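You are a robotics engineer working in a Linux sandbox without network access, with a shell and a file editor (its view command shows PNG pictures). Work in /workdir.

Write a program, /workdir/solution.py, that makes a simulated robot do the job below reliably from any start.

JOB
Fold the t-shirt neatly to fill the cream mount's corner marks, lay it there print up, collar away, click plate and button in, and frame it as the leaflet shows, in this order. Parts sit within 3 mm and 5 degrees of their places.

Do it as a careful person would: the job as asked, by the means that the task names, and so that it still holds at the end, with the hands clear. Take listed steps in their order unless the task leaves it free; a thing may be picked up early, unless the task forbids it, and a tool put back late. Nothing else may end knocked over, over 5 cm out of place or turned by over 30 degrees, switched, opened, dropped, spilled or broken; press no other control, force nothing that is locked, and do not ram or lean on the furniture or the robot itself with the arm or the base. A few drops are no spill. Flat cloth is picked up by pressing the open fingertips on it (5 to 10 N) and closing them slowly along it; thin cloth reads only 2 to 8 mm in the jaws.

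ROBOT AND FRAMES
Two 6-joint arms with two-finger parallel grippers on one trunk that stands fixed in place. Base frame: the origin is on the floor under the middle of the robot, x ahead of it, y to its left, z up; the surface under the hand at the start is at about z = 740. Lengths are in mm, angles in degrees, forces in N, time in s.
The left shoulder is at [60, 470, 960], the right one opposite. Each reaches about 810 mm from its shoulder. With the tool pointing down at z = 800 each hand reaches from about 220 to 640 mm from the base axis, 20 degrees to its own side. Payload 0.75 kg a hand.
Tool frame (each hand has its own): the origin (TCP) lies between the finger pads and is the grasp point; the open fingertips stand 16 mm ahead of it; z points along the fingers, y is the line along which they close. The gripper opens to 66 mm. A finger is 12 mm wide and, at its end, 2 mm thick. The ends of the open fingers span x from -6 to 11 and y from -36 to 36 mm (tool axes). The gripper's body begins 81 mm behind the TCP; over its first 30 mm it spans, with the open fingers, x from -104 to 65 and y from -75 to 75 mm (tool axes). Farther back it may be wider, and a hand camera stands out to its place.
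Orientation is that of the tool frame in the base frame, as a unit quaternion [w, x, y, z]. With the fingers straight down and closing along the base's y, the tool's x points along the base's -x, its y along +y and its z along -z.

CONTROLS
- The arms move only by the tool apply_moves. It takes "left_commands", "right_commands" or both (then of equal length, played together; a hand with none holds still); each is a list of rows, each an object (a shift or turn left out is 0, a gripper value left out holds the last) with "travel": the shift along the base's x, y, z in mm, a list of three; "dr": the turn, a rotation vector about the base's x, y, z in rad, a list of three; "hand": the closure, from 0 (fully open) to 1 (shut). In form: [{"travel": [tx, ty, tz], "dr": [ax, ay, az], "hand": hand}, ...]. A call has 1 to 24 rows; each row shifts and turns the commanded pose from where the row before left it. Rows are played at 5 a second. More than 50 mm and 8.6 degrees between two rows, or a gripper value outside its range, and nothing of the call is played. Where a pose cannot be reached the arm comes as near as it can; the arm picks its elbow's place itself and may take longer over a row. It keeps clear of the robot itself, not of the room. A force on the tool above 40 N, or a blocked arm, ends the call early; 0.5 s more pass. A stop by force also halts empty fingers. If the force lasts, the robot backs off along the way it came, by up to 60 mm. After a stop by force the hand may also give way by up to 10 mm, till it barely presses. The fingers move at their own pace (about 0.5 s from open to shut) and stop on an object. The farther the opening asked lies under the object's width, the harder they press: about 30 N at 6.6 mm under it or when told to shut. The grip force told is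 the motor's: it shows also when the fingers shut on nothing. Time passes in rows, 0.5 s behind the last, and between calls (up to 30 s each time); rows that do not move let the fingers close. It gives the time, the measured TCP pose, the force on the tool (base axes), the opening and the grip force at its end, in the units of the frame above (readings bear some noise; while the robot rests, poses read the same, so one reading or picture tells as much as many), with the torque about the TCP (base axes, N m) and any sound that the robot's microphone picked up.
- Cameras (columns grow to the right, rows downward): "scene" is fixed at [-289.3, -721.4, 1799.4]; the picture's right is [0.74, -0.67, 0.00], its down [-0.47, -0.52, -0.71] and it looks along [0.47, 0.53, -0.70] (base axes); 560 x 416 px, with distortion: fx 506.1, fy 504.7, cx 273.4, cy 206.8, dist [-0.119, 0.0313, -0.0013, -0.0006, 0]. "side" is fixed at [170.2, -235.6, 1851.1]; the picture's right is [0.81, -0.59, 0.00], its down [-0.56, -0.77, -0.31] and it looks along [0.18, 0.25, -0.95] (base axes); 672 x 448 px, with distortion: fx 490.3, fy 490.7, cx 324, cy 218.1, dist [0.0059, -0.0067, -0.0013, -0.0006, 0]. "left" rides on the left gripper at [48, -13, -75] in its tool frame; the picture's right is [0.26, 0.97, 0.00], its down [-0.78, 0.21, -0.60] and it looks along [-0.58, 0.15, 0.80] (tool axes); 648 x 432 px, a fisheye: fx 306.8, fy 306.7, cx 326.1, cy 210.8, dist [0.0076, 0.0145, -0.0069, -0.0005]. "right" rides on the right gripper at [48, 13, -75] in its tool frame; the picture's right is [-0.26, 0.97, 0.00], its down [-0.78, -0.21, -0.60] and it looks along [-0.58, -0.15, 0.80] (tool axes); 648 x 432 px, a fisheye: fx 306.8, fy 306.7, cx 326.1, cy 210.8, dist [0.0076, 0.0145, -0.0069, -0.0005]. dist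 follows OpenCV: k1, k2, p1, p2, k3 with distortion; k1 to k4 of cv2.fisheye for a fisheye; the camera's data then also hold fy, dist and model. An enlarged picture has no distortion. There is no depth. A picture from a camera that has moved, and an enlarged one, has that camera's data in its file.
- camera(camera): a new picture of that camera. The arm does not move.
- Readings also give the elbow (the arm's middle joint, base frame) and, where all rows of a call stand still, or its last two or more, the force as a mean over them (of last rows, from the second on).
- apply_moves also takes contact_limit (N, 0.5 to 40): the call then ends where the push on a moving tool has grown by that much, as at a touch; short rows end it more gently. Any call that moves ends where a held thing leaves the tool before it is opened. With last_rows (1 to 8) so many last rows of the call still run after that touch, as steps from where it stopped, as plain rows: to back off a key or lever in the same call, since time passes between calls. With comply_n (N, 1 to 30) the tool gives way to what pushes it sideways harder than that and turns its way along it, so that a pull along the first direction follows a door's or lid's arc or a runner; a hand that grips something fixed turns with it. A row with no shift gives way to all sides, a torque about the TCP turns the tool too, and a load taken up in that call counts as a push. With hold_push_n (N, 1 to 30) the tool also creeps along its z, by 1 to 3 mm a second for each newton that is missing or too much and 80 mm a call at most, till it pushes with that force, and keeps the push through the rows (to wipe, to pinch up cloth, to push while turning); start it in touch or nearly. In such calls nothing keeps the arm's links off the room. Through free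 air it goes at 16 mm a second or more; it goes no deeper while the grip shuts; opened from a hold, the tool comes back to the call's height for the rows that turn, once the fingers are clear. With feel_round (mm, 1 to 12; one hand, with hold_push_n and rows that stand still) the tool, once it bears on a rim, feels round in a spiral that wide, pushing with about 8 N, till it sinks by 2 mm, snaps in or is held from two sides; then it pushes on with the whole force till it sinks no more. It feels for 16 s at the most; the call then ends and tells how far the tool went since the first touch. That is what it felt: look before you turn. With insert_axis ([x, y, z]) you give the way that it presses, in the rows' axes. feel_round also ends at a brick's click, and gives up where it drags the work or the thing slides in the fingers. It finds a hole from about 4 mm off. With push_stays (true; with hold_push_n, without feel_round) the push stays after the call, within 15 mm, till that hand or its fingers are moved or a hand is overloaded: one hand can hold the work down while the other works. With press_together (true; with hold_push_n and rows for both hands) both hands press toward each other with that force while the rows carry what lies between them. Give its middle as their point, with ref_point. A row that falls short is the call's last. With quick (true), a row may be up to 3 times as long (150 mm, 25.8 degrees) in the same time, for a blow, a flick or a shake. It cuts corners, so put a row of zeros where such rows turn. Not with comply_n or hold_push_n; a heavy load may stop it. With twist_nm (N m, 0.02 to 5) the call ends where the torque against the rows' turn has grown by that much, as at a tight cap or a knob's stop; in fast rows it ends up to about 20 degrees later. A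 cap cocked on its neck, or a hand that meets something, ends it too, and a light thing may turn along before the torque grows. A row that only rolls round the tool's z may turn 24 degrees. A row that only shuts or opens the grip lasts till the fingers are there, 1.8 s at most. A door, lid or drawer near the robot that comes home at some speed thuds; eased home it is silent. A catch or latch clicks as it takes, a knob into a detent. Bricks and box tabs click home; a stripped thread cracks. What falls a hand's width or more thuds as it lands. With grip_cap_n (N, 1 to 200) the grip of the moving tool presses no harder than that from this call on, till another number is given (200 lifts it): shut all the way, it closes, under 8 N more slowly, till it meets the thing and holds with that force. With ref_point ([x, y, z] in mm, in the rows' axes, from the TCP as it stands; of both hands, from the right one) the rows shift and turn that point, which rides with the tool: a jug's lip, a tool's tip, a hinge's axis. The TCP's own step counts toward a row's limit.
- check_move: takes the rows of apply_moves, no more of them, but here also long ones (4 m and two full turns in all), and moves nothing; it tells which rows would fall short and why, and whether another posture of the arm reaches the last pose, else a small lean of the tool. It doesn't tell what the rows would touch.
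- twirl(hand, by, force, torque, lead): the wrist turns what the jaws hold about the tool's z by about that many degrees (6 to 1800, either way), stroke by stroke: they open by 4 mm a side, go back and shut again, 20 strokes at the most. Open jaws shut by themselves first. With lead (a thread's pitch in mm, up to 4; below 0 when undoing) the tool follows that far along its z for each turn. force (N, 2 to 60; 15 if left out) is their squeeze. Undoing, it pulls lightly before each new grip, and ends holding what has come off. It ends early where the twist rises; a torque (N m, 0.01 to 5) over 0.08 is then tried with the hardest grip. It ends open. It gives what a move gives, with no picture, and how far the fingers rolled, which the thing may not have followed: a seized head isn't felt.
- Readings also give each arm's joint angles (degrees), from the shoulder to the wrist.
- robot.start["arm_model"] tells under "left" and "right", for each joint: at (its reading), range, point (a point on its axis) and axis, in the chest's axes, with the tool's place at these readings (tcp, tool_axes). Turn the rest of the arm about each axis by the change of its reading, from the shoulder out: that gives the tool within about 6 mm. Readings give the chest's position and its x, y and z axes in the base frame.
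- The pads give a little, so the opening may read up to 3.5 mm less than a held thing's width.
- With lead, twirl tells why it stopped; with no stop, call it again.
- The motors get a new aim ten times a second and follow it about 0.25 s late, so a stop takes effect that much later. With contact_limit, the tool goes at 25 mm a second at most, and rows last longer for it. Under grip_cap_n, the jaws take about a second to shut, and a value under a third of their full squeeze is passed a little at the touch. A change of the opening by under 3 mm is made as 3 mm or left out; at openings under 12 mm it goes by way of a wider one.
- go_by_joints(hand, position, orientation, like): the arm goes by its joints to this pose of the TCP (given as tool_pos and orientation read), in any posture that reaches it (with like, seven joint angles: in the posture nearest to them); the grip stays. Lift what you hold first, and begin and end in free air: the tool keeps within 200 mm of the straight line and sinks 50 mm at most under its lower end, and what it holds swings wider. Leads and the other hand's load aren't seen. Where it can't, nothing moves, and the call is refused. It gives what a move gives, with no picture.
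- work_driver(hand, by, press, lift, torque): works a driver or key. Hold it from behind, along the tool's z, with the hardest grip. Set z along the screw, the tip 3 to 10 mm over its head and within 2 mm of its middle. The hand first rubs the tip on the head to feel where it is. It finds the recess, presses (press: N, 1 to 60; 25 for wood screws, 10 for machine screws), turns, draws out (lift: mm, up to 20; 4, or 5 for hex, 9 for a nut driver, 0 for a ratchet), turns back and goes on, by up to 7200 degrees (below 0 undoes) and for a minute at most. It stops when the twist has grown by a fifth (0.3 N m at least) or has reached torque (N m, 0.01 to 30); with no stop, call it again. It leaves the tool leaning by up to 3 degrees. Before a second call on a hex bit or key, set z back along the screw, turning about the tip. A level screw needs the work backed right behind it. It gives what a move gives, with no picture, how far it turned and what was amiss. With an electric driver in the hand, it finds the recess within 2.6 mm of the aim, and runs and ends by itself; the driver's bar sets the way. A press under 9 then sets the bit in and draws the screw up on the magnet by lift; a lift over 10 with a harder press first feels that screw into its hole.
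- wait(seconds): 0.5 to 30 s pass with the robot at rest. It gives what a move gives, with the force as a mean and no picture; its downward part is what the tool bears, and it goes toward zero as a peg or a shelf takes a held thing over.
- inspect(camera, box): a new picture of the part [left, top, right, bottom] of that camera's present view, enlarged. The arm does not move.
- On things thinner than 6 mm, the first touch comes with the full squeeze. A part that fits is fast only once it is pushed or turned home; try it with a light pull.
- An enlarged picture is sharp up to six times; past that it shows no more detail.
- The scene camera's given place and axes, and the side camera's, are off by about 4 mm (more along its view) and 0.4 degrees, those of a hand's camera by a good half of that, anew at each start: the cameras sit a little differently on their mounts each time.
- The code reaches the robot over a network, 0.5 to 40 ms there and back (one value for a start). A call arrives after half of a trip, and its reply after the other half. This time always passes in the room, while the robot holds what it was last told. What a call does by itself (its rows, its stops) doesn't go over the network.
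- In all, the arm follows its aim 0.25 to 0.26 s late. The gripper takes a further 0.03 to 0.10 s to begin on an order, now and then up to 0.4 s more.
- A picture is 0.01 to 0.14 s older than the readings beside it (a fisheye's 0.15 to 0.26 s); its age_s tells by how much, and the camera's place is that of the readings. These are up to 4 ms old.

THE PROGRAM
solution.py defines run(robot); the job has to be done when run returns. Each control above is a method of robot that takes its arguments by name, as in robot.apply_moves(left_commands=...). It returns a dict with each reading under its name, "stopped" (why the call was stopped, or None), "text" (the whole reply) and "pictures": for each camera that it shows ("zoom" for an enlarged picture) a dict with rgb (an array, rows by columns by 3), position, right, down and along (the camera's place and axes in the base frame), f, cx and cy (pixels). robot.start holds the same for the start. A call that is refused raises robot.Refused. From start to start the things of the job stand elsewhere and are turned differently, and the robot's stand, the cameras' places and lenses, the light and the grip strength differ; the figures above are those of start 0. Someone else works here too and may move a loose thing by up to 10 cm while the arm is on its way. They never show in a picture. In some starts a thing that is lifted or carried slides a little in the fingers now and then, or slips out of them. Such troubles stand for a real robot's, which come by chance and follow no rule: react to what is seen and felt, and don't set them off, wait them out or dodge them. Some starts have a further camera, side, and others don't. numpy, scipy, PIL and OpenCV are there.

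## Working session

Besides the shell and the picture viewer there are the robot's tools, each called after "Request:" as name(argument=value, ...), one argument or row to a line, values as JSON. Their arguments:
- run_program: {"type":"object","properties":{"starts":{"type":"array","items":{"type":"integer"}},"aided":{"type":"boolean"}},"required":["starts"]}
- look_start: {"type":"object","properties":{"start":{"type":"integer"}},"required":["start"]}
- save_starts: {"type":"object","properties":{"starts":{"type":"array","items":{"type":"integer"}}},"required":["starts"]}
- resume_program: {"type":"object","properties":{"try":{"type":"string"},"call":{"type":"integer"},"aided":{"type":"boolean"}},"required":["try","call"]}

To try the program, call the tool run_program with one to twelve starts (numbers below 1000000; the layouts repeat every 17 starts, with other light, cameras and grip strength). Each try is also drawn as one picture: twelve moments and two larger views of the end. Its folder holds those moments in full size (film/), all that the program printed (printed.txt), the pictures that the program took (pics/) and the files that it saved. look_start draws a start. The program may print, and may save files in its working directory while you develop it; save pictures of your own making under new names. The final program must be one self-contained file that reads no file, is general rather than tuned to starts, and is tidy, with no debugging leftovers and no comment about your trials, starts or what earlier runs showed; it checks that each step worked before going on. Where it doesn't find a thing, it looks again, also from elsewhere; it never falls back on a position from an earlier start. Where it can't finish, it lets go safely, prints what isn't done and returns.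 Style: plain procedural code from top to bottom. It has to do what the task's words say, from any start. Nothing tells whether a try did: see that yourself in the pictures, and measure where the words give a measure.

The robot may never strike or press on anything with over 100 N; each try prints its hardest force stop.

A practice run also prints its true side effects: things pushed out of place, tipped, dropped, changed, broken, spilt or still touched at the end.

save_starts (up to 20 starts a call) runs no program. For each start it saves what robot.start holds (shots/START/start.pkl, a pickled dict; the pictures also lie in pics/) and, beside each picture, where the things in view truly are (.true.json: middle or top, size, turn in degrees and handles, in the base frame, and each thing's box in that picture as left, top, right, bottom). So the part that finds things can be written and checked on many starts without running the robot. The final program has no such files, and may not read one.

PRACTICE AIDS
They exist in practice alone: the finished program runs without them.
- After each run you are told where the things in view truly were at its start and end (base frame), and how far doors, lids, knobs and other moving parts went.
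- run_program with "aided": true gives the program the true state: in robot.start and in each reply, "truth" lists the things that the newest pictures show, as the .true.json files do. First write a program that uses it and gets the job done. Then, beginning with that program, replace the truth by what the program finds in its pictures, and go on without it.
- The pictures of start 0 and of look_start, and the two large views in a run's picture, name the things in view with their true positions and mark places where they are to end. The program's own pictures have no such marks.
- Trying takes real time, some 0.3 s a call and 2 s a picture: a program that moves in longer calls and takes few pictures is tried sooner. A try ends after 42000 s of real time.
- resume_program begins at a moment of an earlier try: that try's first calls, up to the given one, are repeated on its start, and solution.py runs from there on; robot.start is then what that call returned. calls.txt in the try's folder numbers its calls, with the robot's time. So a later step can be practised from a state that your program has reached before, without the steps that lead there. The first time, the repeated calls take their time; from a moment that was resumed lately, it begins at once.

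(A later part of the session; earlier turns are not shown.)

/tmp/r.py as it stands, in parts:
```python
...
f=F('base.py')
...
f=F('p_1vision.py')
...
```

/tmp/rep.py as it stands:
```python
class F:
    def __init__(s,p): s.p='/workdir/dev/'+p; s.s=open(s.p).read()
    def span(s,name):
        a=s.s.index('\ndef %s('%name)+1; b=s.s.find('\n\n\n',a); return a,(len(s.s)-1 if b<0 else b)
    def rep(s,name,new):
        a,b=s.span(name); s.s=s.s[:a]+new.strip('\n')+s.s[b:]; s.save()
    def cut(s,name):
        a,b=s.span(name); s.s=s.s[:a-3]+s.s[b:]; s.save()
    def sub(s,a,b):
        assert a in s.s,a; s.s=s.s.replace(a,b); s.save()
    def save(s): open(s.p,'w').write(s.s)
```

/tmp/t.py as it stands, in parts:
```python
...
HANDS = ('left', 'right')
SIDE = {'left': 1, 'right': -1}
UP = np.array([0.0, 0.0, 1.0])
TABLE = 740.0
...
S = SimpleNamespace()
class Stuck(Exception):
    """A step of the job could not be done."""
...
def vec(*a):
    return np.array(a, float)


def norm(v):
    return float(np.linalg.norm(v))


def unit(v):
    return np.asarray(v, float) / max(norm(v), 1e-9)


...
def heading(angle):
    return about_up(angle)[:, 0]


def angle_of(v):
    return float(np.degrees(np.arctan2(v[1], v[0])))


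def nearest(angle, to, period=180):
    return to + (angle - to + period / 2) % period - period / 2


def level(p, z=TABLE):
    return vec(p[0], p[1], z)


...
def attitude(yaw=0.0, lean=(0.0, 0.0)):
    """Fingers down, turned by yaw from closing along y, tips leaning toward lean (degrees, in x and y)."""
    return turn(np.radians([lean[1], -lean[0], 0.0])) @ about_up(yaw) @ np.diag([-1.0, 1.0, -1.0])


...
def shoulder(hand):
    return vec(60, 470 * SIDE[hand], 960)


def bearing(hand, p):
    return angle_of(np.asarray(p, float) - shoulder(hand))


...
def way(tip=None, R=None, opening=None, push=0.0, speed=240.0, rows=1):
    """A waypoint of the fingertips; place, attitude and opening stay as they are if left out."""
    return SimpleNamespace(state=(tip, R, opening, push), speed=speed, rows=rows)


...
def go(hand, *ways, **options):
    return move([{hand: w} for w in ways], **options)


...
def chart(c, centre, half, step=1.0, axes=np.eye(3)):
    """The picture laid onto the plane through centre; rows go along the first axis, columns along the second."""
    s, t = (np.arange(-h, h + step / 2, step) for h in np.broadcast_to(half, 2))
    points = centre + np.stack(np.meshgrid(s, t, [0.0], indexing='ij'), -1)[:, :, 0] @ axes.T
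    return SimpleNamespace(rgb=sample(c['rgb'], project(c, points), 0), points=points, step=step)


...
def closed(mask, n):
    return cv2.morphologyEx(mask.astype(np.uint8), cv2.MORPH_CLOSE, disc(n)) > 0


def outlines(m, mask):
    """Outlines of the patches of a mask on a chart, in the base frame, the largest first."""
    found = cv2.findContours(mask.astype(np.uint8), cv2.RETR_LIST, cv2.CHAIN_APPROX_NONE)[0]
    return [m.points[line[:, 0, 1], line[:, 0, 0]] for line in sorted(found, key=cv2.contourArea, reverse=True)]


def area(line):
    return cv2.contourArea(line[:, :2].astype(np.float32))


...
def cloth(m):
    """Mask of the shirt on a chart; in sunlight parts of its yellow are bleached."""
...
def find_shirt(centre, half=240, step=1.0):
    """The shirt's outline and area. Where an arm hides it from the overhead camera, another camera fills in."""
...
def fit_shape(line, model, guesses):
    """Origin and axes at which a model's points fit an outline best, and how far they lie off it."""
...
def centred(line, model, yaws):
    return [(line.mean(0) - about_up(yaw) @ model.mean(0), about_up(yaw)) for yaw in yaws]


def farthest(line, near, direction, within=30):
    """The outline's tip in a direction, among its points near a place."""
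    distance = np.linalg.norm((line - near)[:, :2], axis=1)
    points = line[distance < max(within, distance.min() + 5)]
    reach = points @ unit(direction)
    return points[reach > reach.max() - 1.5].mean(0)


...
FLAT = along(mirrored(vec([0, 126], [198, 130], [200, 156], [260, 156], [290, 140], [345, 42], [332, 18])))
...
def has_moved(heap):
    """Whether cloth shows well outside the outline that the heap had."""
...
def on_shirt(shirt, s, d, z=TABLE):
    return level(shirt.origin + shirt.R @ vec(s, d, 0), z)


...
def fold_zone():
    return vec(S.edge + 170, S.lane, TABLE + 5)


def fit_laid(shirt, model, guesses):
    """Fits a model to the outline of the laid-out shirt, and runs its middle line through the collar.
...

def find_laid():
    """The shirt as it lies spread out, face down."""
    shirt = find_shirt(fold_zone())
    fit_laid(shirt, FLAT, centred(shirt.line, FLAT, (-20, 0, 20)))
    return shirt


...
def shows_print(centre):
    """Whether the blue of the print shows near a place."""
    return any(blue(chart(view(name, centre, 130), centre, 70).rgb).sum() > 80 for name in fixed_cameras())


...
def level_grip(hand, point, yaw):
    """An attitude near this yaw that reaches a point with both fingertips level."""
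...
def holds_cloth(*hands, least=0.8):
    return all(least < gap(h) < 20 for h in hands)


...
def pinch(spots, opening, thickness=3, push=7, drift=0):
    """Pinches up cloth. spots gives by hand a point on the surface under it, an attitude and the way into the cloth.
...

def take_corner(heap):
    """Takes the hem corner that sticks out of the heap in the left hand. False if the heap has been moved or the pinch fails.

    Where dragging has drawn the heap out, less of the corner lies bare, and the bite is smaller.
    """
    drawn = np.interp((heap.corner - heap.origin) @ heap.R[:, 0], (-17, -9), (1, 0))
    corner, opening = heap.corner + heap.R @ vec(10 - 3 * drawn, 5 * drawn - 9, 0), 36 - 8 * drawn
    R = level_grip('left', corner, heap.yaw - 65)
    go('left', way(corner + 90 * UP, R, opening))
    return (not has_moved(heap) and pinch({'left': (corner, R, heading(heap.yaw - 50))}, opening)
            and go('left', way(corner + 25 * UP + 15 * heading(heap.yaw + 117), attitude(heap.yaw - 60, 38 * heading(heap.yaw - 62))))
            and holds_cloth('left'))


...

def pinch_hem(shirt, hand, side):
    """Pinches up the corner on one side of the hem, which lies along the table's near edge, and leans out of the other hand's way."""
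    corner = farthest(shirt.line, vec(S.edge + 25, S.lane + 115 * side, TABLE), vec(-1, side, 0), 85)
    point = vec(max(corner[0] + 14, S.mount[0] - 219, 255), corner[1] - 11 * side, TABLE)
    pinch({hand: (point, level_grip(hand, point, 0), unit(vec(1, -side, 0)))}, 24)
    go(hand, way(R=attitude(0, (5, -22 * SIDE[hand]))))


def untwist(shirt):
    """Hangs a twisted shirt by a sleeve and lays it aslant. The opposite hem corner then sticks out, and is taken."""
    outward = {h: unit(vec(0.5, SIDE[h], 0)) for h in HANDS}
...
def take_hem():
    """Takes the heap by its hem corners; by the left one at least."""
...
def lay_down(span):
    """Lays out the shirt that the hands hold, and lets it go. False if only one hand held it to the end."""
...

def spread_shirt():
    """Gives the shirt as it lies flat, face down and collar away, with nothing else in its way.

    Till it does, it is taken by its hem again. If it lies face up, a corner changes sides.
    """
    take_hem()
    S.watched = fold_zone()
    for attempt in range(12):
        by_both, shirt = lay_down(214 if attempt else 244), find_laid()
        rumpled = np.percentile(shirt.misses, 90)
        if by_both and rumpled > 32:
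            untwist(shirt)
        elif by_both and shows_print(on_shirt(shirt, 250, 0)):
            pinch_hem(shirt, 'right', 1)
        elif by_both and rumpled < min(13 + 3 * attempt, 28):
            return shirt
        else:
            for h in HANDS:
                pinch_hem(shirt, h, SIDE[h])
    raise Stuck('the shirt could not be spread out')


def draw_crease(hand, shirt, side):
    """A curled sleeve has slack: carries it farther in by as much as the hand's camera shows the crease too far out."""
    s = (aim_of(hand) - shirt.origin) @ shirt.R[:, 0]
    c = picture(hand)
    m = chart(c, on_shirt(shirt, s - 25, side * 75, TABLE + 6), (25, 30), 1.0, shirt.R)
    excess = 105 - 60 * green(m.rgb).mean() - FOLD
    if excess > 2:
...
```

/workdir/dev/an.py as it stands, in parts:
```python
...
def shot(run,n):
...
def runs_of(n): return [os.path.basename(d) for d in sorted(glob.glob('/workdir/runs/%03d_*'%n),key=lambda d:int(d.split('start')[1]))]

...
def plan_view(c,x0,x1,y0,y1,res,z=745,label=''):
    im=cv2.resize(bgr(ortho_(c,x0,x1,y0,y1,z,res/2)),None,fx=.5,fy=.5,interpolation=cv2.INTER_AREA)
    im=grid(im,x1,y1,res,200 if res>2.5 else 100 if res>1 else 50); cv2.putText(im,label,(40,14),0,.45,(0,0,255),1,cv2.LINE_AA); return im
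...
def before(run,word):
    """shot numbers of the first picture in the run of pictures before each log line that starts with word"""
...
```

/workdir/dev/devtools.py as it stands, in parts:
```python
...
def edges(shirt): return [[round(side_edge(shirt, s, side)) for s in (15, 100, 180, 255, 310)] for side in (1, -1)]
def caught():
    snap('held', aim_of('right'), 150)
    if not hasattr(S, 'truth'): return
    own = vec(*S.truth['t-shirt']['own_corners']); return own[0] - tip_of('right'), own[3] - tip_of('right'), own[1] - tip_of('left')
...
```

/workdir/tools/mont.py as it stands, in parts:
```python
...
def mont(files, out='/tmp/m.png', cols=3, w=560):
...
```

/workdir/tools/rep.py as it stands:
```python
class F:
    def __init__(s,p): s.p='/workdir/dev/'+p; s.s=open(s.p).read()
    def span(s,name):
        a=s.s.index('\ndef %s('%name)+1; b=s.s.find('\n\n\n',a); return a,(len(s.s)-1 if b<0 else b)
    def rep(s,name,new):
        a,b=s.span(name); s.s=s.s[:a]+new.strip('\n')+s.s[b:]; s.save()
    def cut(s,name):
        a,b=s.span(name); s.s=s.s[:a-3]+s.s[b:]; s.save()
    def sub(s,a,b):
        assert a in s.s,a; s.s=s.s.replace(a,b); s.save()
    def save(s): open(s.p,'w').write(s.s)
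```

View /tmp/m.png

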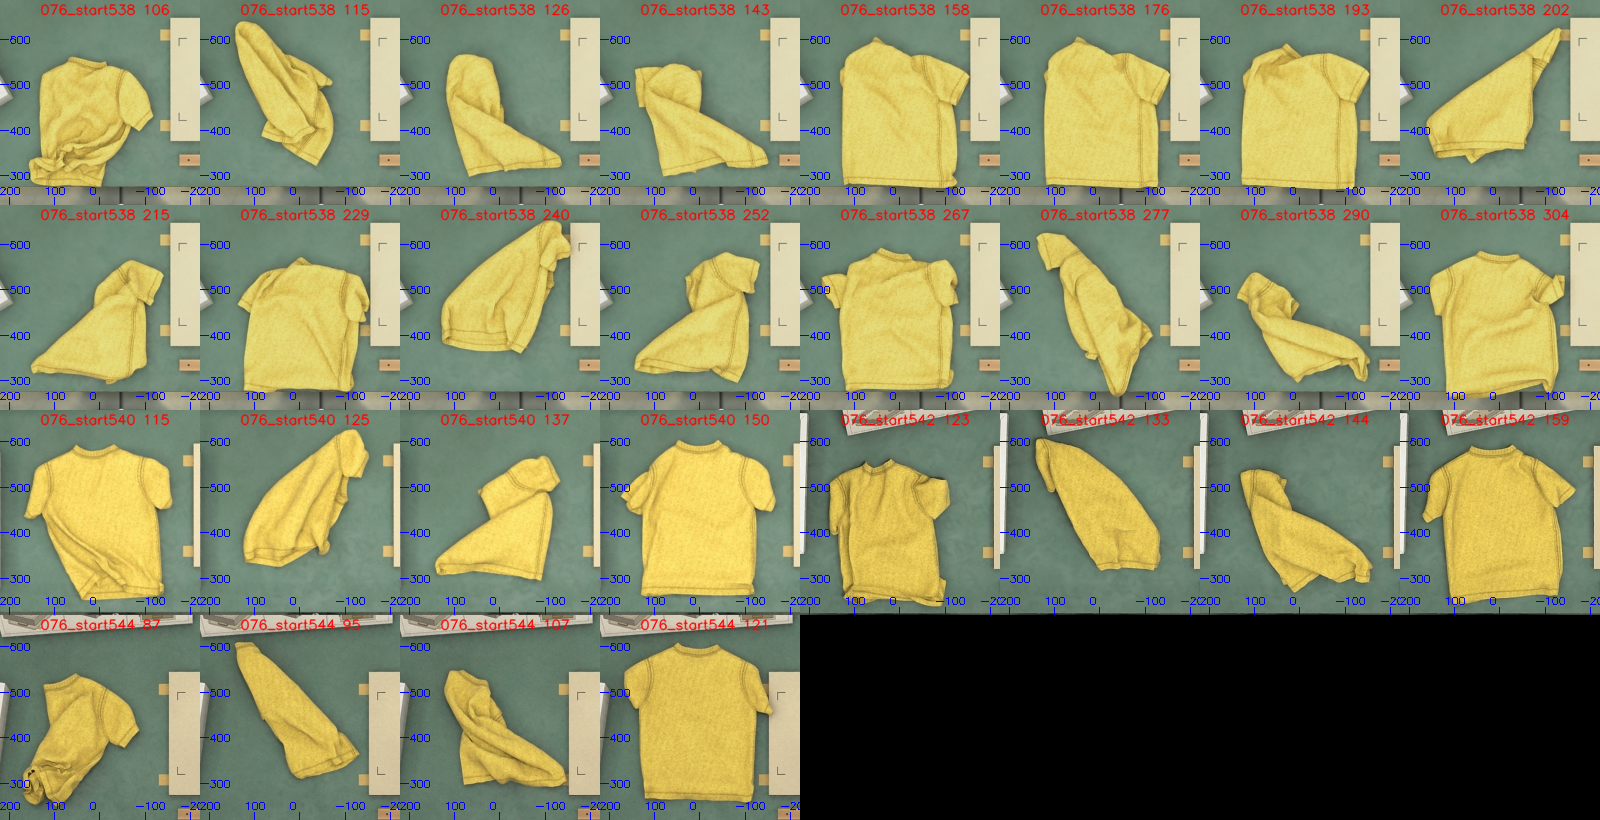

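```bash
cd /workdir; for s in 552 558 569; do tools/g 76 '^(heap|pinch|scoop|caught|ALONE|flat|moved|UNREACH)' $s | head -12 | cut -c1-130; done; grep -n -B3 -A6 UNREACH runs/076_start558/log.txt | cut -c1-260 | head -30
cat > /tmp/a.py <<'EOF'
exec(open('/workdir/dev/an.py').read())
o=[]
for run in runs_of(75)+runs_of(69)+runs_of(72):
    ns=before(run,'flat')
    if not ns: continue
    c=shot(run,ns[-1]); m=chart(c,fold_zone(),260); line=outlines(m,closed(cloth(m),5))[0]
    a=fit_shape(line,FLAT,centred(line,FLAT,(-20,0,20))); b=fit_shape(line,FLAT,centred(line,FLAT,range(90,271,30))); d=fit_shape(line,FLAT,centred(line,FLAT,range(0,360,30)))
    sc=lambda f: round(np.minimum(f.misses,25).mean(),1)
    o.append((run[-3:],sc(a),sc(b),round(angle_of(d.R[:,0])-angle_of(a.R[:,0]),1)))
print(o)
EOF
python3 /tmp/a.py | sed 's/np.float64//g; s/[()]//g'
```

```text
== 076_start552
heap [ 386.3 -288.5 745. ] 72.2 [-3.6 -2.7 -5. ] [177.7 10.2 -5. ] [ 3.4 11.5]
pinch [(right, ([ 439.9, -127.3, 741. ]), ([2.8, 2.5, 2.7]), 18, 2.7)]
heap [345.5 -89.9 745. ] 77.1 [-4.7 -0.1 -5. ] [193.4 4.5 -5. ] [ 2.6 13.2]
moved 0
pinch [(left, ([361.4, -89.5, 743.7]), ([ 1.7, 2.3, -0.2]), 10, 3.4)]
scoop 0 [ 1.9 -3.1 -0.7] 0.0
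scoop 1.0 [-0.9 0.6 3.1] 2.1
caught None
flat [261.2 -65.5 745. ] 1.0 89339 [ 2.2 6.9 19.8] [[128, 128, 128, 144, 117], [125, 134, 139, 176, 125]]
== 076_start558
heap [ 453.3 -160.2 745. ] 61.6 [-3.4 -3.9 -5. ] [169.1 0.5 -5. ] [1. 3.1]
pinch [(left, ([544.8, -30.9, 745.9]), ([ 2.1, -0.8, 2. ]), 11, 4.4)]
UNREACHABLE left 4 [519.3 102.2 755.6] [-36.7 42.8 91.4 -28.3 11.5 35.3 10.2]
UNREACHABLE left 0 [513. 130.9 754. ] [-34.2 40.3 96.7 -38.8 10.9 47.8 8.6]
heap [434.1 -31.4 745. ] 68.3 [-13.4 -6.4 -5. ] [195.3 4.4 -5. ] [2.5 9. ]
moved 0
pinch [(left, ([449.8, -43.5, 743.7]), ([0.5, 4.7, 0.1]), 5, 2.6)]
scoop 0 [ 0.8 4.4 13.1] 1.9
caught None
ALONE right 0.0 1.9
flat [256.6 59.1 745. ] -10.4 36460 [ 55.7 95.9 123.6] [[34, 35, 59, 110, 68], [85, 152, 147, 29, 8]]
== 076_start569
heap [ 389.1 -288.7 745. ] 75.3 [-2.3 2.1 -5. ] [177. 2.4 -5. ] [2.6 6. ]
pinch [(right, ([ 443.5, -126.1, 744. ]), ([0., 0., 0.]), 2, 5.9)]
heap [346.5 -79. 745. ] 75.4 [-12.2 -4.5 -5. ] [194.1 8.8 -5. ] [2.4 9. ]
moved 0
pinch [(left, ([362.5, -88. , 743.7]), ([-1.9, -1.3, -1.2]), 12, 5.6)]
scoop 0 [ 1.8 -0.3 0.3] 2.0
caught None
flat [257.1 -81.8 745. ] 2.2 90362 [ 2.1 5.1 18.1] [[121, 130, 129, 153, 126], [130, 133, 134, 176, 116]]
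126-#110 apply_moves {'left_commands': 10} real 36.6/207 t=152.9 | l [547, -32, 748] e[2.1, -0.8, 2.0] F[-12, 11, 11] g4.4
127-pinch [('left', array([544.8, -30.9, 745.9]), array([ 2.1, -0.8,  2. ]), 11, 4.4)]
128-#111 apply_moves {'left_commands': 2} real 23.0/230 t=154.4 | l [548, -39, 756] e[-2.4, 2.3, -7.9] F[-8, 10, 1] g2.6
129:UNREACHABLE left 4 [519.3 102.2 755.6] [-36.7  42.8  91.4 -28.3  11.5  35.3  10.2]
130-#112 apply_moves {'left_commands': 6} real 27.9/258 t=156.1 | l [515, 131, 758] e[1.6, 0.5, 3.7] F[9, -6, -6] g2.6
131:UNREACHABLE left 0 [513.  130.9 754. ] [-34.2  40.3  96.7 -38.8  10.9  47.8   8.6]
132-#113 apply_moves {'left_commands': 4} real 17.5/276 t=157.7 | l [500, 140, 778] e[-1.0, -2.8, -0.1] F[8, -5, -8] g30.3
133-#114 apply_moves {'left_commands': 16} real 2.5/278 t=161.5 | l [172, 637, 1043] e[1.6, -3.3, 2.8] F[-1, -5, -5] g30.3
134-#115 camera {'camera': 'side'} real 1.1/280
135-#116 inspect {'camera': 'side', 'box': [171, 58, 365, 234]} real 0.8/281
136-#117 inspect {'camera': 'side', 'box': [371, 250, 601, 448]} real 0.6/281
137-#118 apply_moves {'right_commands': 11} real 1.7/283 t=164.7 | r [523, -653, 819] e[0.2, 0.1, 0.0] F[-10, 3, 2] g46.2
['515', 2.6, 11.9, 0.0, '517', 2.5, 11.0, 0.0, '524', 2.8, 11.6, 0.0, '527', 2.9, 11.5, 0.0, '528', 3.1, 11.8, 0.0, '529', 2.6, 11.4, 0.0, '530', 2.8, 11.3, 0.0, '531', 2.3, 11.9, 0.0, '532', 4.3, 12.0, 0.0, '533', 3.8, 11.2, 0.0, '534', 2.9, 11.3, 0.0, '535', 19.6, 19.7, -65.7, '403', 2.8, 12.0, 0.0, '404', 3.1, 11.7, 0.0, '405', 3.7, 11.9, 0.0, '406', 5.8, 12.2, 0.0, '407', 2.7, 11.3, 0.0, '408', 3.0, 10.9, 0.0, '409', 2.4, 11.8, 0.0, '411', 3.1, 12.2, 0.0, '412', 2.7, 11.4, 0.0, '413', 3.1, 11.4, 0.0, '500', 2.6, 11.4, 0.0, '501', 20.9, 21.0, -127.9, '502', 3.7, 11.6, 0.0, '503', 3.5, 12.1, 0.0,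 '504', 4.7, 11.3, 0.0, '505', 4.3, 11.7, 0.0, '506', 3.1, 11.9, 0.0, '507', 21.3, 20.2, 90.9, '508', 4.5, 11.3, 0.0, '509', 4.7, 11.4, 0.0, '510', 3.5, 11.2, 0.0, '511', 2.5, 11.4, 0.0]
```

```bash
cd /workdir; cat > /tmp/e.py <<'EOF'
exec(open('/workdir/tools/rep.py').read())
f=F('p_7fold.py')
f.rep('take_corner','''
def take_corner(heap):
    """Takes the hem corner that sticks out of the heap in the left hand. False if the heap has been moved or the pinch fails."""
    corner = heap.corner + heap.R @ vec(10, -9, 0)
    R = level_grip('left', corner, heap.yaw - 65)
    go('left', way(corner + 90 * UP, R, 36))
    return (not has_moved(heap) and pinch({'left': (corner, R, heading(heap.yaw - 50))}, 36)
            and go('left', way(corner + 25 * UP + 15 * heading(heap.yaw + 117), attitude(heap.yaw - 60, 38 * heading(heap.yaw - 62))))
            and holds_cloth('left'))
''')
f.rep('pinch_hem','''
def pinch_hem(shirt, hand, side):
    """Pinches up the hem's corner on one side, and leans out of the other hand's way."""
    corner = farthest(shirt.line, on_shirt(shirt, 25, 115 * side), shirt.R @ vec(-1, side, 0), 85)
    point = level(corner + shirt.R @ vec(14, -11 * side, 0))
    point[0] = max(point[0], S.mount[0] - 219, 255)
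    R = level_grip(hand, point, nearest(angle_of(shirt.R[:, 0]), bearing(hand, point)))
    pinch({hand: (point, R, shirt.R @ unit(vec(1, -side, 0)))}, 24)
    go(hand, way(R=attitude(0, (5, -22 * SIDE[hand]))))
''')
f.sub('''    shirt = find_shirt(fold_zone())
    say('kite')
    pinch_hem(shirt, other, SIDE[other])
''','''    pinch_hem(find_loose(), other, SIDE[other])
''')
f.rep('spread_shirt','''
def spread_shirt():
    """Gives the shirt as it lies flat, face down and collar away, with nothing else in its way.

    Till it does, it is taken by its hem again. If it lies face up or turned, a hand takes the one corner that belongs on its side.
    """
    take_hem()
    say('caught', caught())
    S.watched = fold_zone()
    for attempt in range(16):
        by_both = lay_down(214 if attempt else 244)
        shirt = find_laid() if by_both else find_loose()
        if by_both:
            rumpled, face = np.percentile(shirt.misses, 90), -1 if shows_print(on_shirt(shirt, 250, 0)) else 1
            if rumpled < 32 and (face < 0 or shirt.R[0, 0] < 0.85):
                hand = min(HANDS, key=lambda h: norm(on_shirt(shirt, 0, 126 * face * SIDE[h]) - shoulder(h)))
                say('TURNED', face, hand)
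                pinch_hem(shirt, hand, face * SIDE[hand])
                continue
            if rumpled > 26:
                untwist(shirt)
                continue
            if rumpled < 13 + 1.5 * attempt:
                return shirt
        for h in HANDS:
            pinch_hem(shirt, h, SIDE[h])
    raise Stuck('the shirt could not be spread out')
''')
f=F('p_6shirt.py')
f.rep('find_laid','''
def find_loose():
    """The outline of the shirt in loose folds, whose hem is taken to lie along the table's near edge."""
    shirt = SimpleNamespace(line=find_shirt(fold_zone()).line, origin=vec(S.edge, S.lane, TABLE), R=np.eye(3))
    say('kite')
    return shirt


def find_laid():
    """The shirt as it lies spread out."""
    shirt = find_shirt(fold_zone())
    fit_laid(shirt, FLAT, centred(shirt.line, FLAT, range(0, 360, 30)))
    say('flat', shirt.origin, round(angle_of(shirt.R[:, 0]), 1), round(area(shirt.line)), np.percentile(shirt.misses, [50, 90, 100]), edges(shirt))
    return shirt
''')
EOF
python3 /tmp/e.py; tools/t /tmp/t.py; sed -i 's/main(r, calibrate, spread_shirt)/main(r, calibrate, fold_shirt, lambda: snap("oblique", (S.edge + 85, S.lane, 750), 140, "scene"))/' dev/badgrip.txt; tools/b < dev/badgrip.txt; python3 -c "print([(s,s%17) for s in (547,551,553,554,555,556,557,559,560,561,562,563)])"
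```

```text
2054 lines; longest 145
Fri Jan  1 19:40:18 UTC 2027
[(547, 3), (551, 7), (553, 9), (554, 10), (555, 11), (556, 12), (557, 13), (559, 15), (560, 16), (561, 0), (562, 1), (563, 2)]
```

Request:
run_program(
  starts=[547,551,553,554,555,556,557,559,560,561,562,563],
)

```text
start 547: the program ran to its end; ended at 509 s after 250 calls; force stops 0; side effects: none; picture: runs/077_start547/film.png
truly, at the start (base frame, mm): yellow baby t-shirt middle [463.0, 123.0, 763.0], its own corners (two of the hem, then the upper outer ends) [[519.0, 74.0, 775.0], [367.0, 72.0, 742.0], [449.0, 218.0, 741.0], [538.0, 91.0, 767.0]], the middle of its top edge [529.0, 78.0, 742.0], 25% lying open; open box frame middle [541.0, 405.0, 764.0], turned -4.0 degrees; keepsake plate middle [396.0, -79.0, 749.0], turned 90.0 degrees; keepsake button middle [275.0, -337.0, 748.0], turned -88.0 degrees; peg holder middle [283.0, -203.0, 744.0], turned -90.0 degrees
truly, at the end (base frame, mm): yellow baby t-shirt middle [338.0, 20.0, 757.0], its own corners (two of the hem, then the upper outer ends) [[265.0, 10.0, 750.0], [266.0, 45.0, 757.0], [329.0, -40.0, 762.0], [307.0, -30.0, 750.0]], the middle of its top edge [260.0, 8.0, 758.0], 22% lying open; open box frame middle [541.0, 407.0, 764.0], turned -4.0 degrees; keepsake plate middle [419.0, -451.0, 748.0], turned 3.0 degrees; keepsake button middle [275.0, -337.0, 748.0], turned -88.0 degrees

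start 551: the program ran to its end; ended at 797 s after 354 calls; force stops 0; side effects: baby tee is still touched; picture: runs/077_start551/film.png
truly, at the start (base frame, mm): yellow baby t-shirt middle [507.0, -26.0, 763.0], its own corners (two of the hem, then the upper outer ends) [[551.0, -85.0, 775.0], [403.0, -55.0, 742.0], [513.0, 71.0, 741.0], [574.0, -72.0, 767.0]], the middle of its top edge [562.0, -84.0, 742.0], 25% lying open; open box frame middle [484.0, 311.0, 764.0], turned -67.0 degrees; keepsake plate middle [329.0, -140.0, 748.0], turned -120.0 degrees; keepsake button middle [292.0, -430.0, 748.0], turned 155.0 degrees; peg holder middle [283.0, -302.0, 744.0], turned -90.0 degrees
truly, at the end (base frame, mm): yellow baby t-shirt middle [447.0, 17.0, 754.0], its own corners (two of the hem, then the upper outer ends) [[320.0, -91.0, 748.0], [382.0, 37.0, 742.0], [601.0, 132.0, 754.0], [357.0, -31.0, 741.0]], the middle of its top edge [508.0, 48.0, 742.0], 43% lying open; open box frame middle [428.0, 330.0, 764.0], turned -91.0 degrees; keepsake plate middle [420.0, -554.0, 748.0], turned 167.0 degrees; keepsake button middle [292.0, -430.0, 748.0], turned 155.0 degrees; peg holder middle [283.0, -302.0, 744.0], turned -90.0 degrees
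STUCK the shirt could not be spread out

start 553: the program ran to its end; ended at 620 s after 296 calls; force stops 0; side effects: none; picture: runs/077_start553/film.png
truly, at the start (base frame, mm): yellow baby t-shirt middle [558.0, 34.0, 763.0], its own corners (two of the hem, then the upper outer ends) [[622.0, -2.0, 775.0], [474.0, -34.0, 742.0], [525.0, 126.0, 741.0], [638.0, 18.0, 767.0]], the middle of its top edge [632.0, 3.0, 742.0], 25% lying open; open box frame middle [482.0, 337.0, 764.0], turned 70.0 degrees; keepsake plate middle [387.0, -53.0, 748.0], turned -170.0 degrees; keepsake button middle [286.0, -380.0, 748.0], turned -54.0 degrees; peg holder middle [333.0, -252.0, 744.0], turned -90.0 degrees
truly, at the end (base frame, mm): yellow baby t-shirt middle [351.0, -12.0, 755.0], its own corners (two of the hem, then the upper outer ends) [[273.0, -34.0, 751.0], [272.0, 47.0, 742.0], [321.0, -4.0, 748.0], [339.0, -35.0, 749.0]], the middle of its top edge [294.0, -21.0, 765.0], 27% lying open; open box frame middle [482.0, 337.0, 764.0], turned 70.0 degrees; keepsake plate middle [467.0, -502.0, 748.0], turned 175.0 degrees; keepsake button middle [286.0, -380.0, 748.0], turned -54.0 degrees

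start 554: the program ran to its end; ended at 667 s after 321 calls; force stops 0; side effects: none; picture: runs/077_start554/film.png
truly, at the start (base frame, mm): yellow baby t-shirt middle [513.0, 73.0, 763.0], its own corners (two of the hem, then the upper outer ends) [[569.0, 24.0, 775.0], [417.0, 22.0, 742.0], [499.0, 168.0, 741.0], [588.0, 41.0, 767.0]], the middle of its top edge [579.0, 28.0, 742.0], 25% lying open; open box frame middle [546.0, 341.0, 764.0], turned -75.0 degrees; keepsake plate middle [371.0, -115.0, 748.0], turned 132.0 degrees; keepsake button middle [515.0, -99.0, 748.0], turned 111.0 degrees; peg holder middle [333.0, -253.0, 744.0], turned -90.0 degrees
truly, at the end (base frame, mm): yellow baby t-shirt middle [347.0, 12.0, 756.0], its own corners (two of the hem, then the upper outer ends) [[257.0, 13.0, 739.0], [285.0, 72.0, 749.0], [336.0, 84.0, 741.0], [357.0, -34.0, 755.0]], the middle of its top edge [254.0, -23.0, 750.0], 28% lying open; open box frame middle [546.0, 341.0, 764.0], turned -75.0 degrees; keepsake plate middle [470.0, -502.0, 748.0], turned -5.0 degrees; keepsake button middle [553.0, -428.0, 749.0], turned 76.0 degrees

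start 555: the program ran to its end; ended at 883 s after 395 calls; force stops 3, the hardest at 45 N; side effects: none; picture: runs/077_start555/film.png
truly, at the start (base frame, mm): yellow baby t-shirt middle [513.0, 73.0, 763.0], its own corners (two of the hem, then the upper outer ends) [[569.0, 24.0, 775.0], [417.0, 22.0, 742.0], [499.0, 168.0, 741.0], [588.0, 41.0, 767.0]], the middle of its top edge [579.0, 28.0, 742.0], 25% lying open; open box frame middle [545.0, 365.0, 764.0], turned 120.0 degrees; keepsake plate middle [546.0, -117.0, 748.0], turned 103.0 degrees; keepsake button middle [343.0, -137.0, 748.0], turned 35.0 degrees; peg holder middle [333.0, -253.0, 744.0], turned -90.0 degrees
truly, at the end (base frame, mm): yellow baby t-shirt middle [350.0, -19.0, 757.0], its own corners (two of the hem, then the upper outer ends) [[261.0, -41.0, 751.0], [266.0, 8.0, 755.0], [350.0, 30.0, 763.0], [347.0, -59.0, 751.0]], the middle of its top edge [273.0, -27.0, 764.0], 26% lying open; open box frame middle [567.0, 367.0, 764.0], turned 126.0 degrees; keepsake plate middle [470.0, -503.0, 748.0], turned -5.0 degrees; keepsake button middle [550.0, -430.0, 749.0], turned -7.0 degrees

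start 556: the program ran to its end; ended at 281 s after 150 calls; force stops 0; side effects: none; picture: runs/077_start556/film.png
truly, at the start (base frame, mm): yellow baby t-shirt middle [463.0, 123.0, 763.0], its own corners (two of the hem, then the upper outer ends) [[519.0, 74.0, 775.0], [367.0, 73.0, 742.0], [449.0, 219.0, 741.0], [538.0, 91.0, 767.0]], the middle of its top edge [529.0, 78.0, 742.0], 25% lying open; open box frame middle [491.0, 406.0, 764.0], turned 97.0 degrees; keepsake plate middle [543.0, -59.0, 748.0], turned 2.0 degrees; keepsake button middle [302.0, -327.0, 748.0], turned -3.0 degrees; peg holder middle [283.0, -202.0, 744.0], turned -90.0 degrees
truly, at the end (base frame, mm): yellow baby t-shirt middle [348.0, 30.0, 757.0], its own corners (two of the hem, then the upper outer ends) [[262.0, 3.0, 748.0], [275.0, 80.0, 746.0], [338.0, 57.0, 745.0], [374.0, -18.0, 759.0]], the middle of its top edge [271.0, 21.0, 761.0], 25% lying open; open box frame middle [491.0, 406.0, 764.0], turned 97.0 degrees; keepsake plate middle [419.0, -451.0, 748.0], turned 3.0 degrees; keepsake button middle [302.0, -327.0, 748.0], turned -3.0 degrees

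start 557: the program ran to its end; ended at 361 s after 202 calls; force stops 0; side effects: none; picture: runs/077_start557/film.png
truly, at the start (base frame, mm): yellow baby t-shirt middle [463.0, 23.0, 763.0], its own corners (two of the hem, then the upper outer ends) [[519.0, -26.0, 775.0], [367.0, -27.0, 742.0], [449.0, 119.0, 741.0], [538.0, -9.0, 767.0]], the middle of its top edge [529.0, -22.0, 742.0], 25% lying open; open box frame middle [461.0, 260.0, 764.0], turned -87.0 degrees; keepsake plate middle [362.0, -185.0, 748.0], turned -11.0 degrees; keepsake button middle [306.0, -74.0, 748.0], turned -168.0 degrees; peg holder middle [283.0, -302.0, 744.0], turned -90.0 degrees
truly, at the end (base frame, mm): yellow baby t-shirt middle [339.0, -13.0, 754.0], its own corners (two of the hem, then the upper outer ends) [[254.0, -44.0, 749.0], [252.0, -1.0, 759.0], [333.0, -54.0, 764.0], [342.0, -66.0, 749.0]], the middle of its top edge [264.0, -13.0, 757.0], 26% lying open; open box frame middle [428.0, 332.0, 764.0], turned -90.0 degrees; keepsake plate middle [416.0, -552.0, 748.0], turned -13.0 degrees; keepsake button middle [502.0, -477.0, 749.0], turned 133.0 degrees

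start 559: the program ran to its end; ended at 632 s after 309 calls; force stops 0; side effects: none; picture: runs/077_start559/film.png
truly, at the start (base frame, mm): yellow baby t-shirt middle [501.0, -27.0, 763.0], its own corners (two of the hem, then the upper outer ends) [[560.0, -72.0, 775.0], [409.0, -84.0, 742.0], [480.0, 68.0, 741.0], [579.0, -53.0, 767.0]], the middle of its top edge [571.0, -68.0, 742.0], 25% lying open; open box frame middle [515.0, 319.0, 764.0], turned -91.0 degrees; keepsake plate middle [286.0, -33.0, 748.0], turned -102.0 degrees; keepsake button middle [300.0, -129.0, 748.0], turned 156.0 degrees; peg holder middle [283.0, -303.0, 744.0], turned -90.0 degrees
truly, at the end (base frame, mm): yellow baby t-shirt middle [323.0, -11.0, 756.0], its own corners (two of the hem, then the upper outer ends) [[232.0, -43.0, 749.0], [250.0, 5.0, 747.0], [337.0, 13.0, 749.0], [321.0, -63.0, 749.0]], the middle of its top edge [242.0, -29.0, 759.0], 26% lying open; open box frame middle [515.0, 319.0, 764.0], turned -91.0 degrees; keepsake plate middle [423.0, -553.0, 748.0], turned 167.0 degrees; keepsake button middle [503.0, -479.0, 749.0], turned 100.0 degrees

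start 560: the program ran to its end; ended at 399 s after 211 calls; force stops 0; side effects: none; picture: runs/077_start560/film.png
truly, at the start (base frame, mm): yellow baby t-shirt middle [513.0, 73.0, 763.0], its own corners (two of the hem, then the upper outer ends) [[569.0, 24.0, 775.0], [417.0, 22.0, 742.0], [499.0, 168.0, 741.0], [588.0, 41.0, 767.0]], the middle of its top edge [579.0, 28.0, 742.0], 25% lying open; open box frame middle [556.0, 330.0, 764.0], turned 105.0 degrees; keepsake plate middle [515.0, -100.0, 748.0], turned 8.0 degrees; keepsake button middle [336.0, -375.0, 748.0], turned 160.0 degrees; peg holder middle [333.0, -253.0, 744.0], turned -90.0 degrees
truly, at the end (base frame, mm): yellow baby t-shirt middle [351.0, 15.0, 755.0], its own corners (two of the hem, then the upper outer ends) [[271.0, -31.0, 767.0], [269.0, 76.0, 755.0], [387.0, 102.0, 741.0], [343.0, -5.0, 757.0]], the middle of its top edge [266.0, -5.0, 750.0], 29% lying open; open box frame middle [556.0, 332.0, 764.0], turned 105.0 degrees; keepsake plate middle [468.0, -500.0, 748.0], turned -4.0 degrees; keepsake button middle [336.0, -375.0, 748.0], turned 160.0 degrees

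start 561: the program ran to its end; ended at 428 s after 210 calls; force stops 0; side effects: none; picture: runs/077_start561/film.png
truly, at the start (base frame, mm): yellow baby t-shirt middle [451.0, 34.0, 763.0], its own corners (two of the hem, then the upper outer ends) [[493.0, -27.0, 775.0], [345.0, 8.0, 742.0], [461.0, 130.0, 741.0], [516.0, -16.0, 767.0]], the middle of its top edge [504.0, -27.0, 742.0], 25% lying open; open box frame middle [418.0, 362.0, 764.0], turned -8.0 degrees; keepsake plate middle [308.0, -364.0, 749.0], turned -121.0 degrees; keepsake button middle [310.0, -100.0, 748.0], turned 101.0 degrees; peg holder middle [233.0, -253.0, 744.0], turned -90.0 degrees; leaflet middle [734.0, 12.0, 873.0], turned -86.0 degrees
truly, at the end (base frame, mm): yellow baby t-shirt middle [330.0, 5.0, 755.0], its own corners (two of the hem, then the upper outer ends) [[244.0, -13.0, 755.0], [256.0, 9.0, 751.0], [373.0, 78.0, 744.0], [319.0, -6.0, 750.0]], the middle of its top edge [242.0, -12.0, 759.0], 27% lying open; open box frame middle [418.0, 362.0, 764.0], turned -8.0 degrees; keepsake plate middle [308.0, -364.0, 749.0], turned -121.0 degrees; keepsake button middle [452.0, -427.0, 749.0], turned 52.0 degrees

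start 562: the program ran to its end; ended at 397 s after 209 calls; force stops 0; side effects: none; picture: runs/077_start562/film.png
truly, at the start (base frame, mm): yellow baby t-shirt middle [513.0, 73.0, 763.0], its own corners (two of the hem, then the upper outer ends) [[569.0, 24.0, 775.0], [417.0, 23.0, 742.0], [499.0, 169.0, 741.0], [588.0, 41.0, 767.0]], the middle of its top edge [579.0, 28.0, 742.0], 25% lying open; open box frame middle [546.0, 377.0, 764.0], turned -80.0 degrees; keepsake plate middle [593.0, -114.0, 748.0], turned -100.0 degrees; keepsake button middle [363.0, -364.0, 748.0], turned 170.0 degrees; peg holder middle [333.0, -252.0, 744.0], turned -90.0 degrees
truly, at the end (base frame, mm): yellow baby t-shirt middle [345.0, -7.0, 755.0], its own corners (two of the hem, then the upper outer ends) [[255.0, -42.0, 757.0], [274.0, 79.0, 746.0], [311.0, 47.0, 758.0], [351.0, -31.0, 752.0]], the middle of its top edge [258.0, -25.0, 752.0], 30% lying open; open box frame middle [546.0, 377.0, 764.0], turned -80.0 degrees; keepsake plate middle [468.0, -503.0, 748.0], turned 175.0 degrees; keepsake button middle [363.0, -364.0, 748.0], turned 170.0 degrees

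start 563: the program ran to its end; ended at 418 s after 232 calls; force stops 0; side effects: none; picture: runs/077_start563/film.png
truly, at the start (base frame, mm): yellow baby t-shirt middle [536.0, 29.0, 763.0], its own corners (two of the hem, then the upper outer ends) [[577.0, -32.0, 775.0], [430.0, 4.0, 742.0], [546.0, 125.0, 741.0], [601.0, -21.0, 767.0]], the middle of its top edge [589.0, -32.0, 742.0], 25% lying open; open box frame middle [466.0, 253.0, 764.0], turned -93.0 degrees; keepsake plate middle [317.0, -222.0, 748.0], turned 51.0 degrees; keepsake button middle [371.0, -127.0, 748.0], turned -29.0 degrees; peg holder middle [333.0, -352.0, 744.0], turned -90.0 degrees; leaflet middle [777.0, -172.0, 873.0], turned -90.0 degrees
truly, at the end (base frame, mm): yellow baby t-shirt middle [351.0, 9.0, 756.0], its own corners (two of the hem, then the upper outer ends) [[264.0, 0.0, 757.0], [274.0, 18.0, 759.0], [355.0, 54.0, 751.0], [394.0, -9.0, 752.0]], the middle of its top edge [271.0, -3.0, 765.0], 23% lying open; open box frame middle [478.0, 334.0, 764.0], turned -90.0 degrees; keepsake plate middle [473.0, -604.0, 748.0], turned -18.0 degrees; keepsake button middle [551.0, -529.0, 749.0], turned -83.0 degrees
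```

```bash
cd /workdir; tools/t; cat > tools/seq <<'EOF'
#!/usr/bin/env python3
import sys,re,glob
for d in sorted(glob.glob('/workdir/runs/%03d_*'%int(sys.argv[1]))):
    o=[]
    for l in open(d+'/log.txt'):
        w=l.split()
        if l.startswith('#'):
            if ' STOP ' in l: o.append('STOP'+w[0])
        elif w[0]=='flat': o.append(re.findall(r'-?\d+\.?\d*',l)[6])
        elif w[0]=='ALONE': o.append('A'+w[1][0])
        elif w[0]=='UNTWIST': o.append('U'+w[1][0])
        elif w[0]=='TURNED': o.append('T'+w[1]+w[2][0])
        elif w[0]=='packet': o.append('P'+'x'.join(l.split('size ')[1].split()[:2]))
        elif w[0] in ('MEND','TUCK','SLIPPED','STUCK','CRASH'): o.append(w[0])
    print(d[-3:],' '.join(o))
EOF
chmod +x tools/seq; tools/seq 77; grep -B4 ' STOP ' runs/077_start555/log.txt | cut -c1-200; cat tools/pk
```

```text
2054 lines; longest 145
547 Al 112.1 Ur Al 17.2 T-1l Al 22.8 T-1l Al 32.5 Ur Al 7.4 P165x140
551 Al 77.5 Ur Al 12.1 T-1l Al 96.4 Ur Al 73.6 Ur Al 59.5 Ul Ar STOP#270 26.9 T-1l Al 41.4 Ul Ar 97. Ul STUCK
553 Al 93.6 Ur Al 36.6 Ul STOP#146 Ar 34.7 Ul Ar 20.6 T1l Al 17.1 P169x191 TUCK P172x183 TUCK P175x175 TUCK P177x178
554 74.3 Ul Ar 84.6 Ul Ar 77.8 Ul Ar 25.8 24.6 25.7 24.1 P175x211 TUCK P179x181 TUCK P180x171 TUCK P180x168
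555 Al 35.7 Ul STOP#119 STOP#120 STOP#124 Ar 64.6 Ul Ar STOP#187 61.3 Ul Ar 71.9 Ur Al 32.8 Ur Al 40.1 Ul Ar 20.8 T1l Al 7.7 P169x155
556 88.9 Ul Ar 6.4 P169x161
557 Al 88.6 Ur Al 10.6 P171x164
559 Al 78.8 Ur Al 123.6 Ur Al 99.9 Ur STOP#207 Al 25.2 T1r Ar 8.3 P167x168
560 105.6 Ul Ar 19.5 12.5 MEND MEND P174x215 TUCK P181x194 TUCK P183x180 TUCK P181x178
561 Al 48.7 Ur STOP#100 STOP#105 Al 30.2 T-1l Al 15.7 P176x176 TUCK P177x165
562 107.9 Ul Ar 27.1 Ur Al 15.5 P177x198 TUCK P177x184 TUCK P178x180 TUCK P178x183
563 Al 98.1 Ur Al 11.9 T-1l Al 10.5 P168x143
#117 inspect {'camera': 'side', 'box': [215, 146, 481, 407]} real 0.9/1213
flat [397.8 188.1 745. ] -82.9 75459 [10.5 35.7 48. ] [[82, 97, 148, 159, 91], [25, 123, 128, 158, 107]]
#118 inspect {'camera': 'side', 'box': [299, 218, 443, 361]} real 0.8/1214
UNTWIST left
#119 apply_moves {'left_commands': 15} real 8.4/1223 t=202.9 | l [476, 179, 788] e[5.3, -2.5, 33.0] F[0, 0, 2] g24.2 ['stopped in row 15 (left hand): the force on the tool passed its limit at 45 N (th
#120 apply_moves {'left_commands': 10} real 6.6/1229 t=204.1 | l [487, 172, 788] e[15.8, -9.4, 47.0] F[-3, 2, 0] g24.2 ['stopped in row 4 (left hand): the force on the tool passed its limit at 40 N (t
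pinch [('left', array([486.9, 172. , 788. ]), array([0., 0., 0.]), 0, 24.2)]
#121 apply_moves {'left_commands': 2} real 0.7/1230 t=205.1 | l [481, 167, 805] e[-0.9, 4.4, 1.1] F[2, 0, -5] g0.0
#122 apply_moves {'left_commands': 3} real 4.5/1235 t=206.2 | l [470, 170, 772] e[0.7, -7.8, 17.0] F[-4, 0, 22] g25.7
#123 apply_moves {'left_commands': 1} real 5.5/1240 t=206.9 | l [470, 169, 770] e[0.5, -8.5, 14.9] F[-15, 6, 34] g25.2
#124 apply_moves {'left_commands': 1} real 4.2/1244 t=207.8 | l [469, 168, 769] e[0.1, -9.7, 14.0] F[1, -1, 0] g25.9 ['stopped in row 1 (left hand): the force on the tool passed its limit at 42 N (the
--
#183 apply_moves {'left_commands': 2} real 6.9/2244 t=359.8 | l [343, 72, 755] e[-2.3, 4.8, -3.6] F[-7, 8, 3] g2.9
#184 apply_moves {'left_commands': 4} real 12.9/2257 t=361.7 | l [346, 69, 755] e[0.4, 1.1, -3.8] F[5, -8, -5] g2.2
#185 apply_moves {'right_commands': 17} real 34.4/2291 t=365.6 | r [291, -122, 756] e[-1.9, 3.0, 1.5] F[0, 2, 4] g24.0
#186 apply_moves {'right_commands': 1} real 6.2/2298 t=366.4 | r [294, -126, 754] e[0.5, -0.9, -1.2] F[0, 1, 3] g24.0
#187 apply_moves {'right_commands': 10} real 21.1/2319 t=368.7 | r [295, -124, 743] e[2.0, 0.7, 2.2] F[1, 1, 2] g13.0 ['stopped in row 6 (right hand): the held thing left the tool; the commanded pose 
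#!/usr/bin/env python3
# tools/pk RUN [starts]: last look at the packet on the mount, with the marks drawn
exec(open('/workdir/dev/an.py').read())
ims=[]; only=sys.argv[2].split(',') if len(sys.argv)>2 else None
for r in sys.argv[1].split(','):
  for run in runs_of(int(r)):
    s=run.split('start')[1]
    if only and s not in only: continue
    fp=before(run,'packet')
    if len(fp)<2: continue
    c=shot(run,fp[-1]); o=S.mount
    im=plan_view(c,o[0]-125,o[0]+125,o[1]-110,o[1]+110,0.6,765,s+' '+c['_name']); ims.append(im)
mont(ims,cols=4,w=ims[0].shape[1])
```

```bash
cd /workdir; cat > /tmp/a.py <<'EOF'
exec(open('/workdir/dev/an.py').read())
ims=[]
for run in runs_of(77):
    fp=before(run,'packet')
    if not fp: continue
    c=shot(run,before(run,'flat')[-1]); a=plan_view(c,S.edge-40,S.edge+360,S.lane-200,S.lane+200,1.6,745,run[-3:])
    c=shot(run,fp[-1]); b=plan_view(c,S.edge-55,S.edge+195,S.lane-125,S.lane+125,1.0,755,run[-3:])
    ims.append(np.hstack([a,b]))
mont(ims,cols=3,w=ims[0].shape[1])
EOF
python3 /tmp/a.py
```

```text
(no output)
```

View /tmp/m.png

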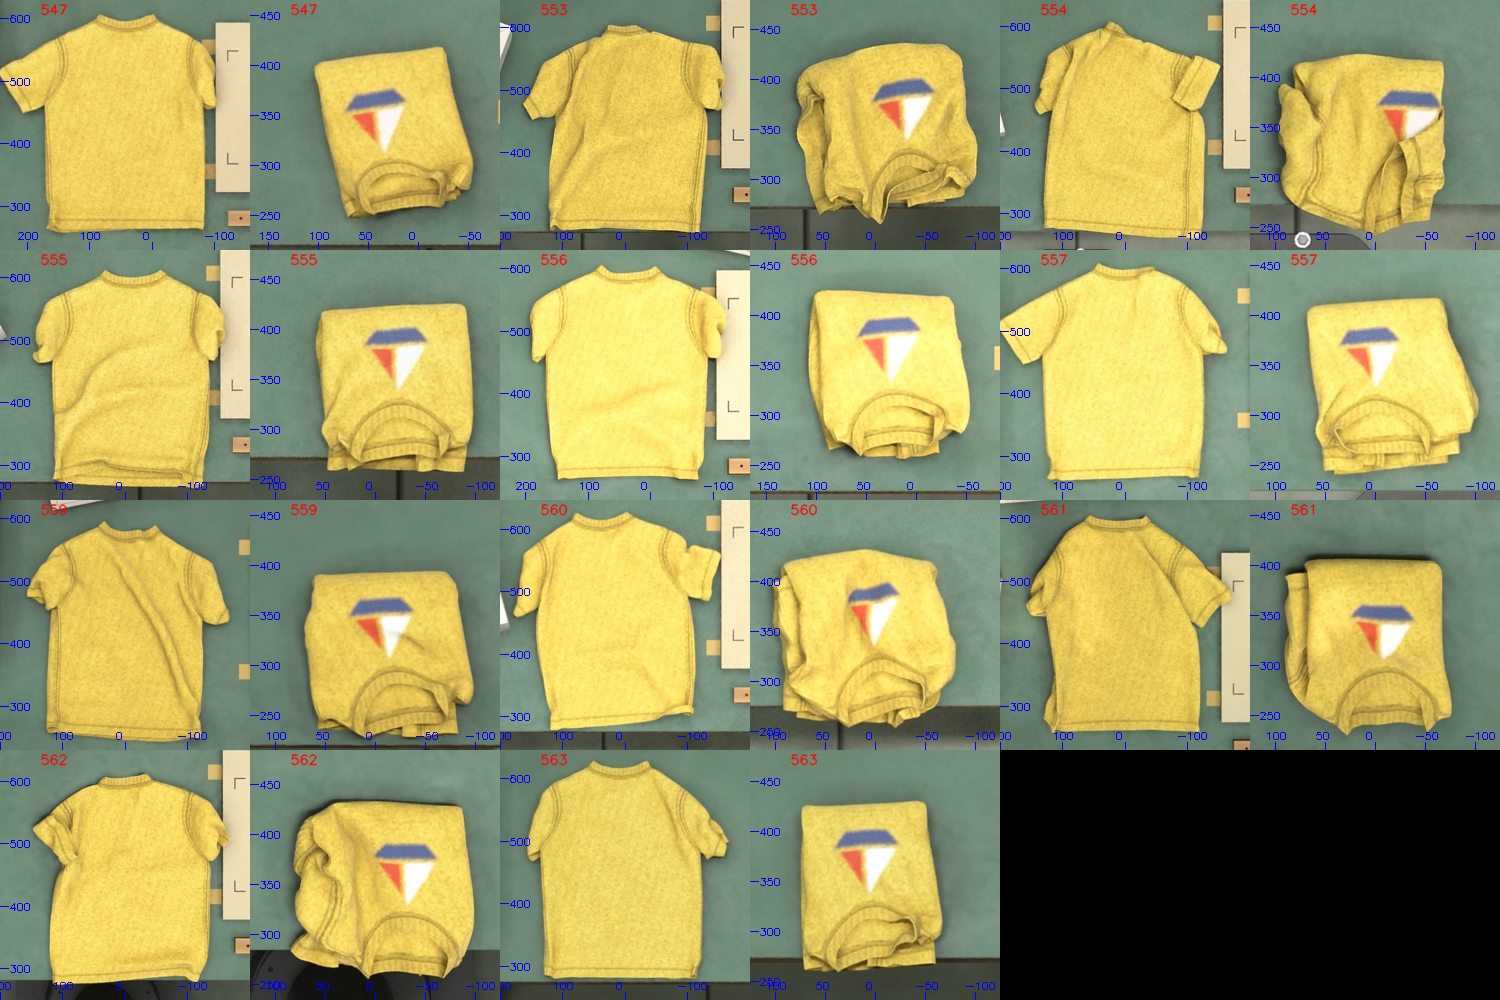

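```bash
cd /workdir; for r in 60 69 72 75; do tools/seq $r | cut -c1-110; done | sed -E 's/(P[0-9x]+ )(P[0-9x]+ )+(P[0-9x]+)$/\1.. \3/' | paste - - | column -t -s$'\t' | cut -c1-200
```

```text
bash: column: command not found
```

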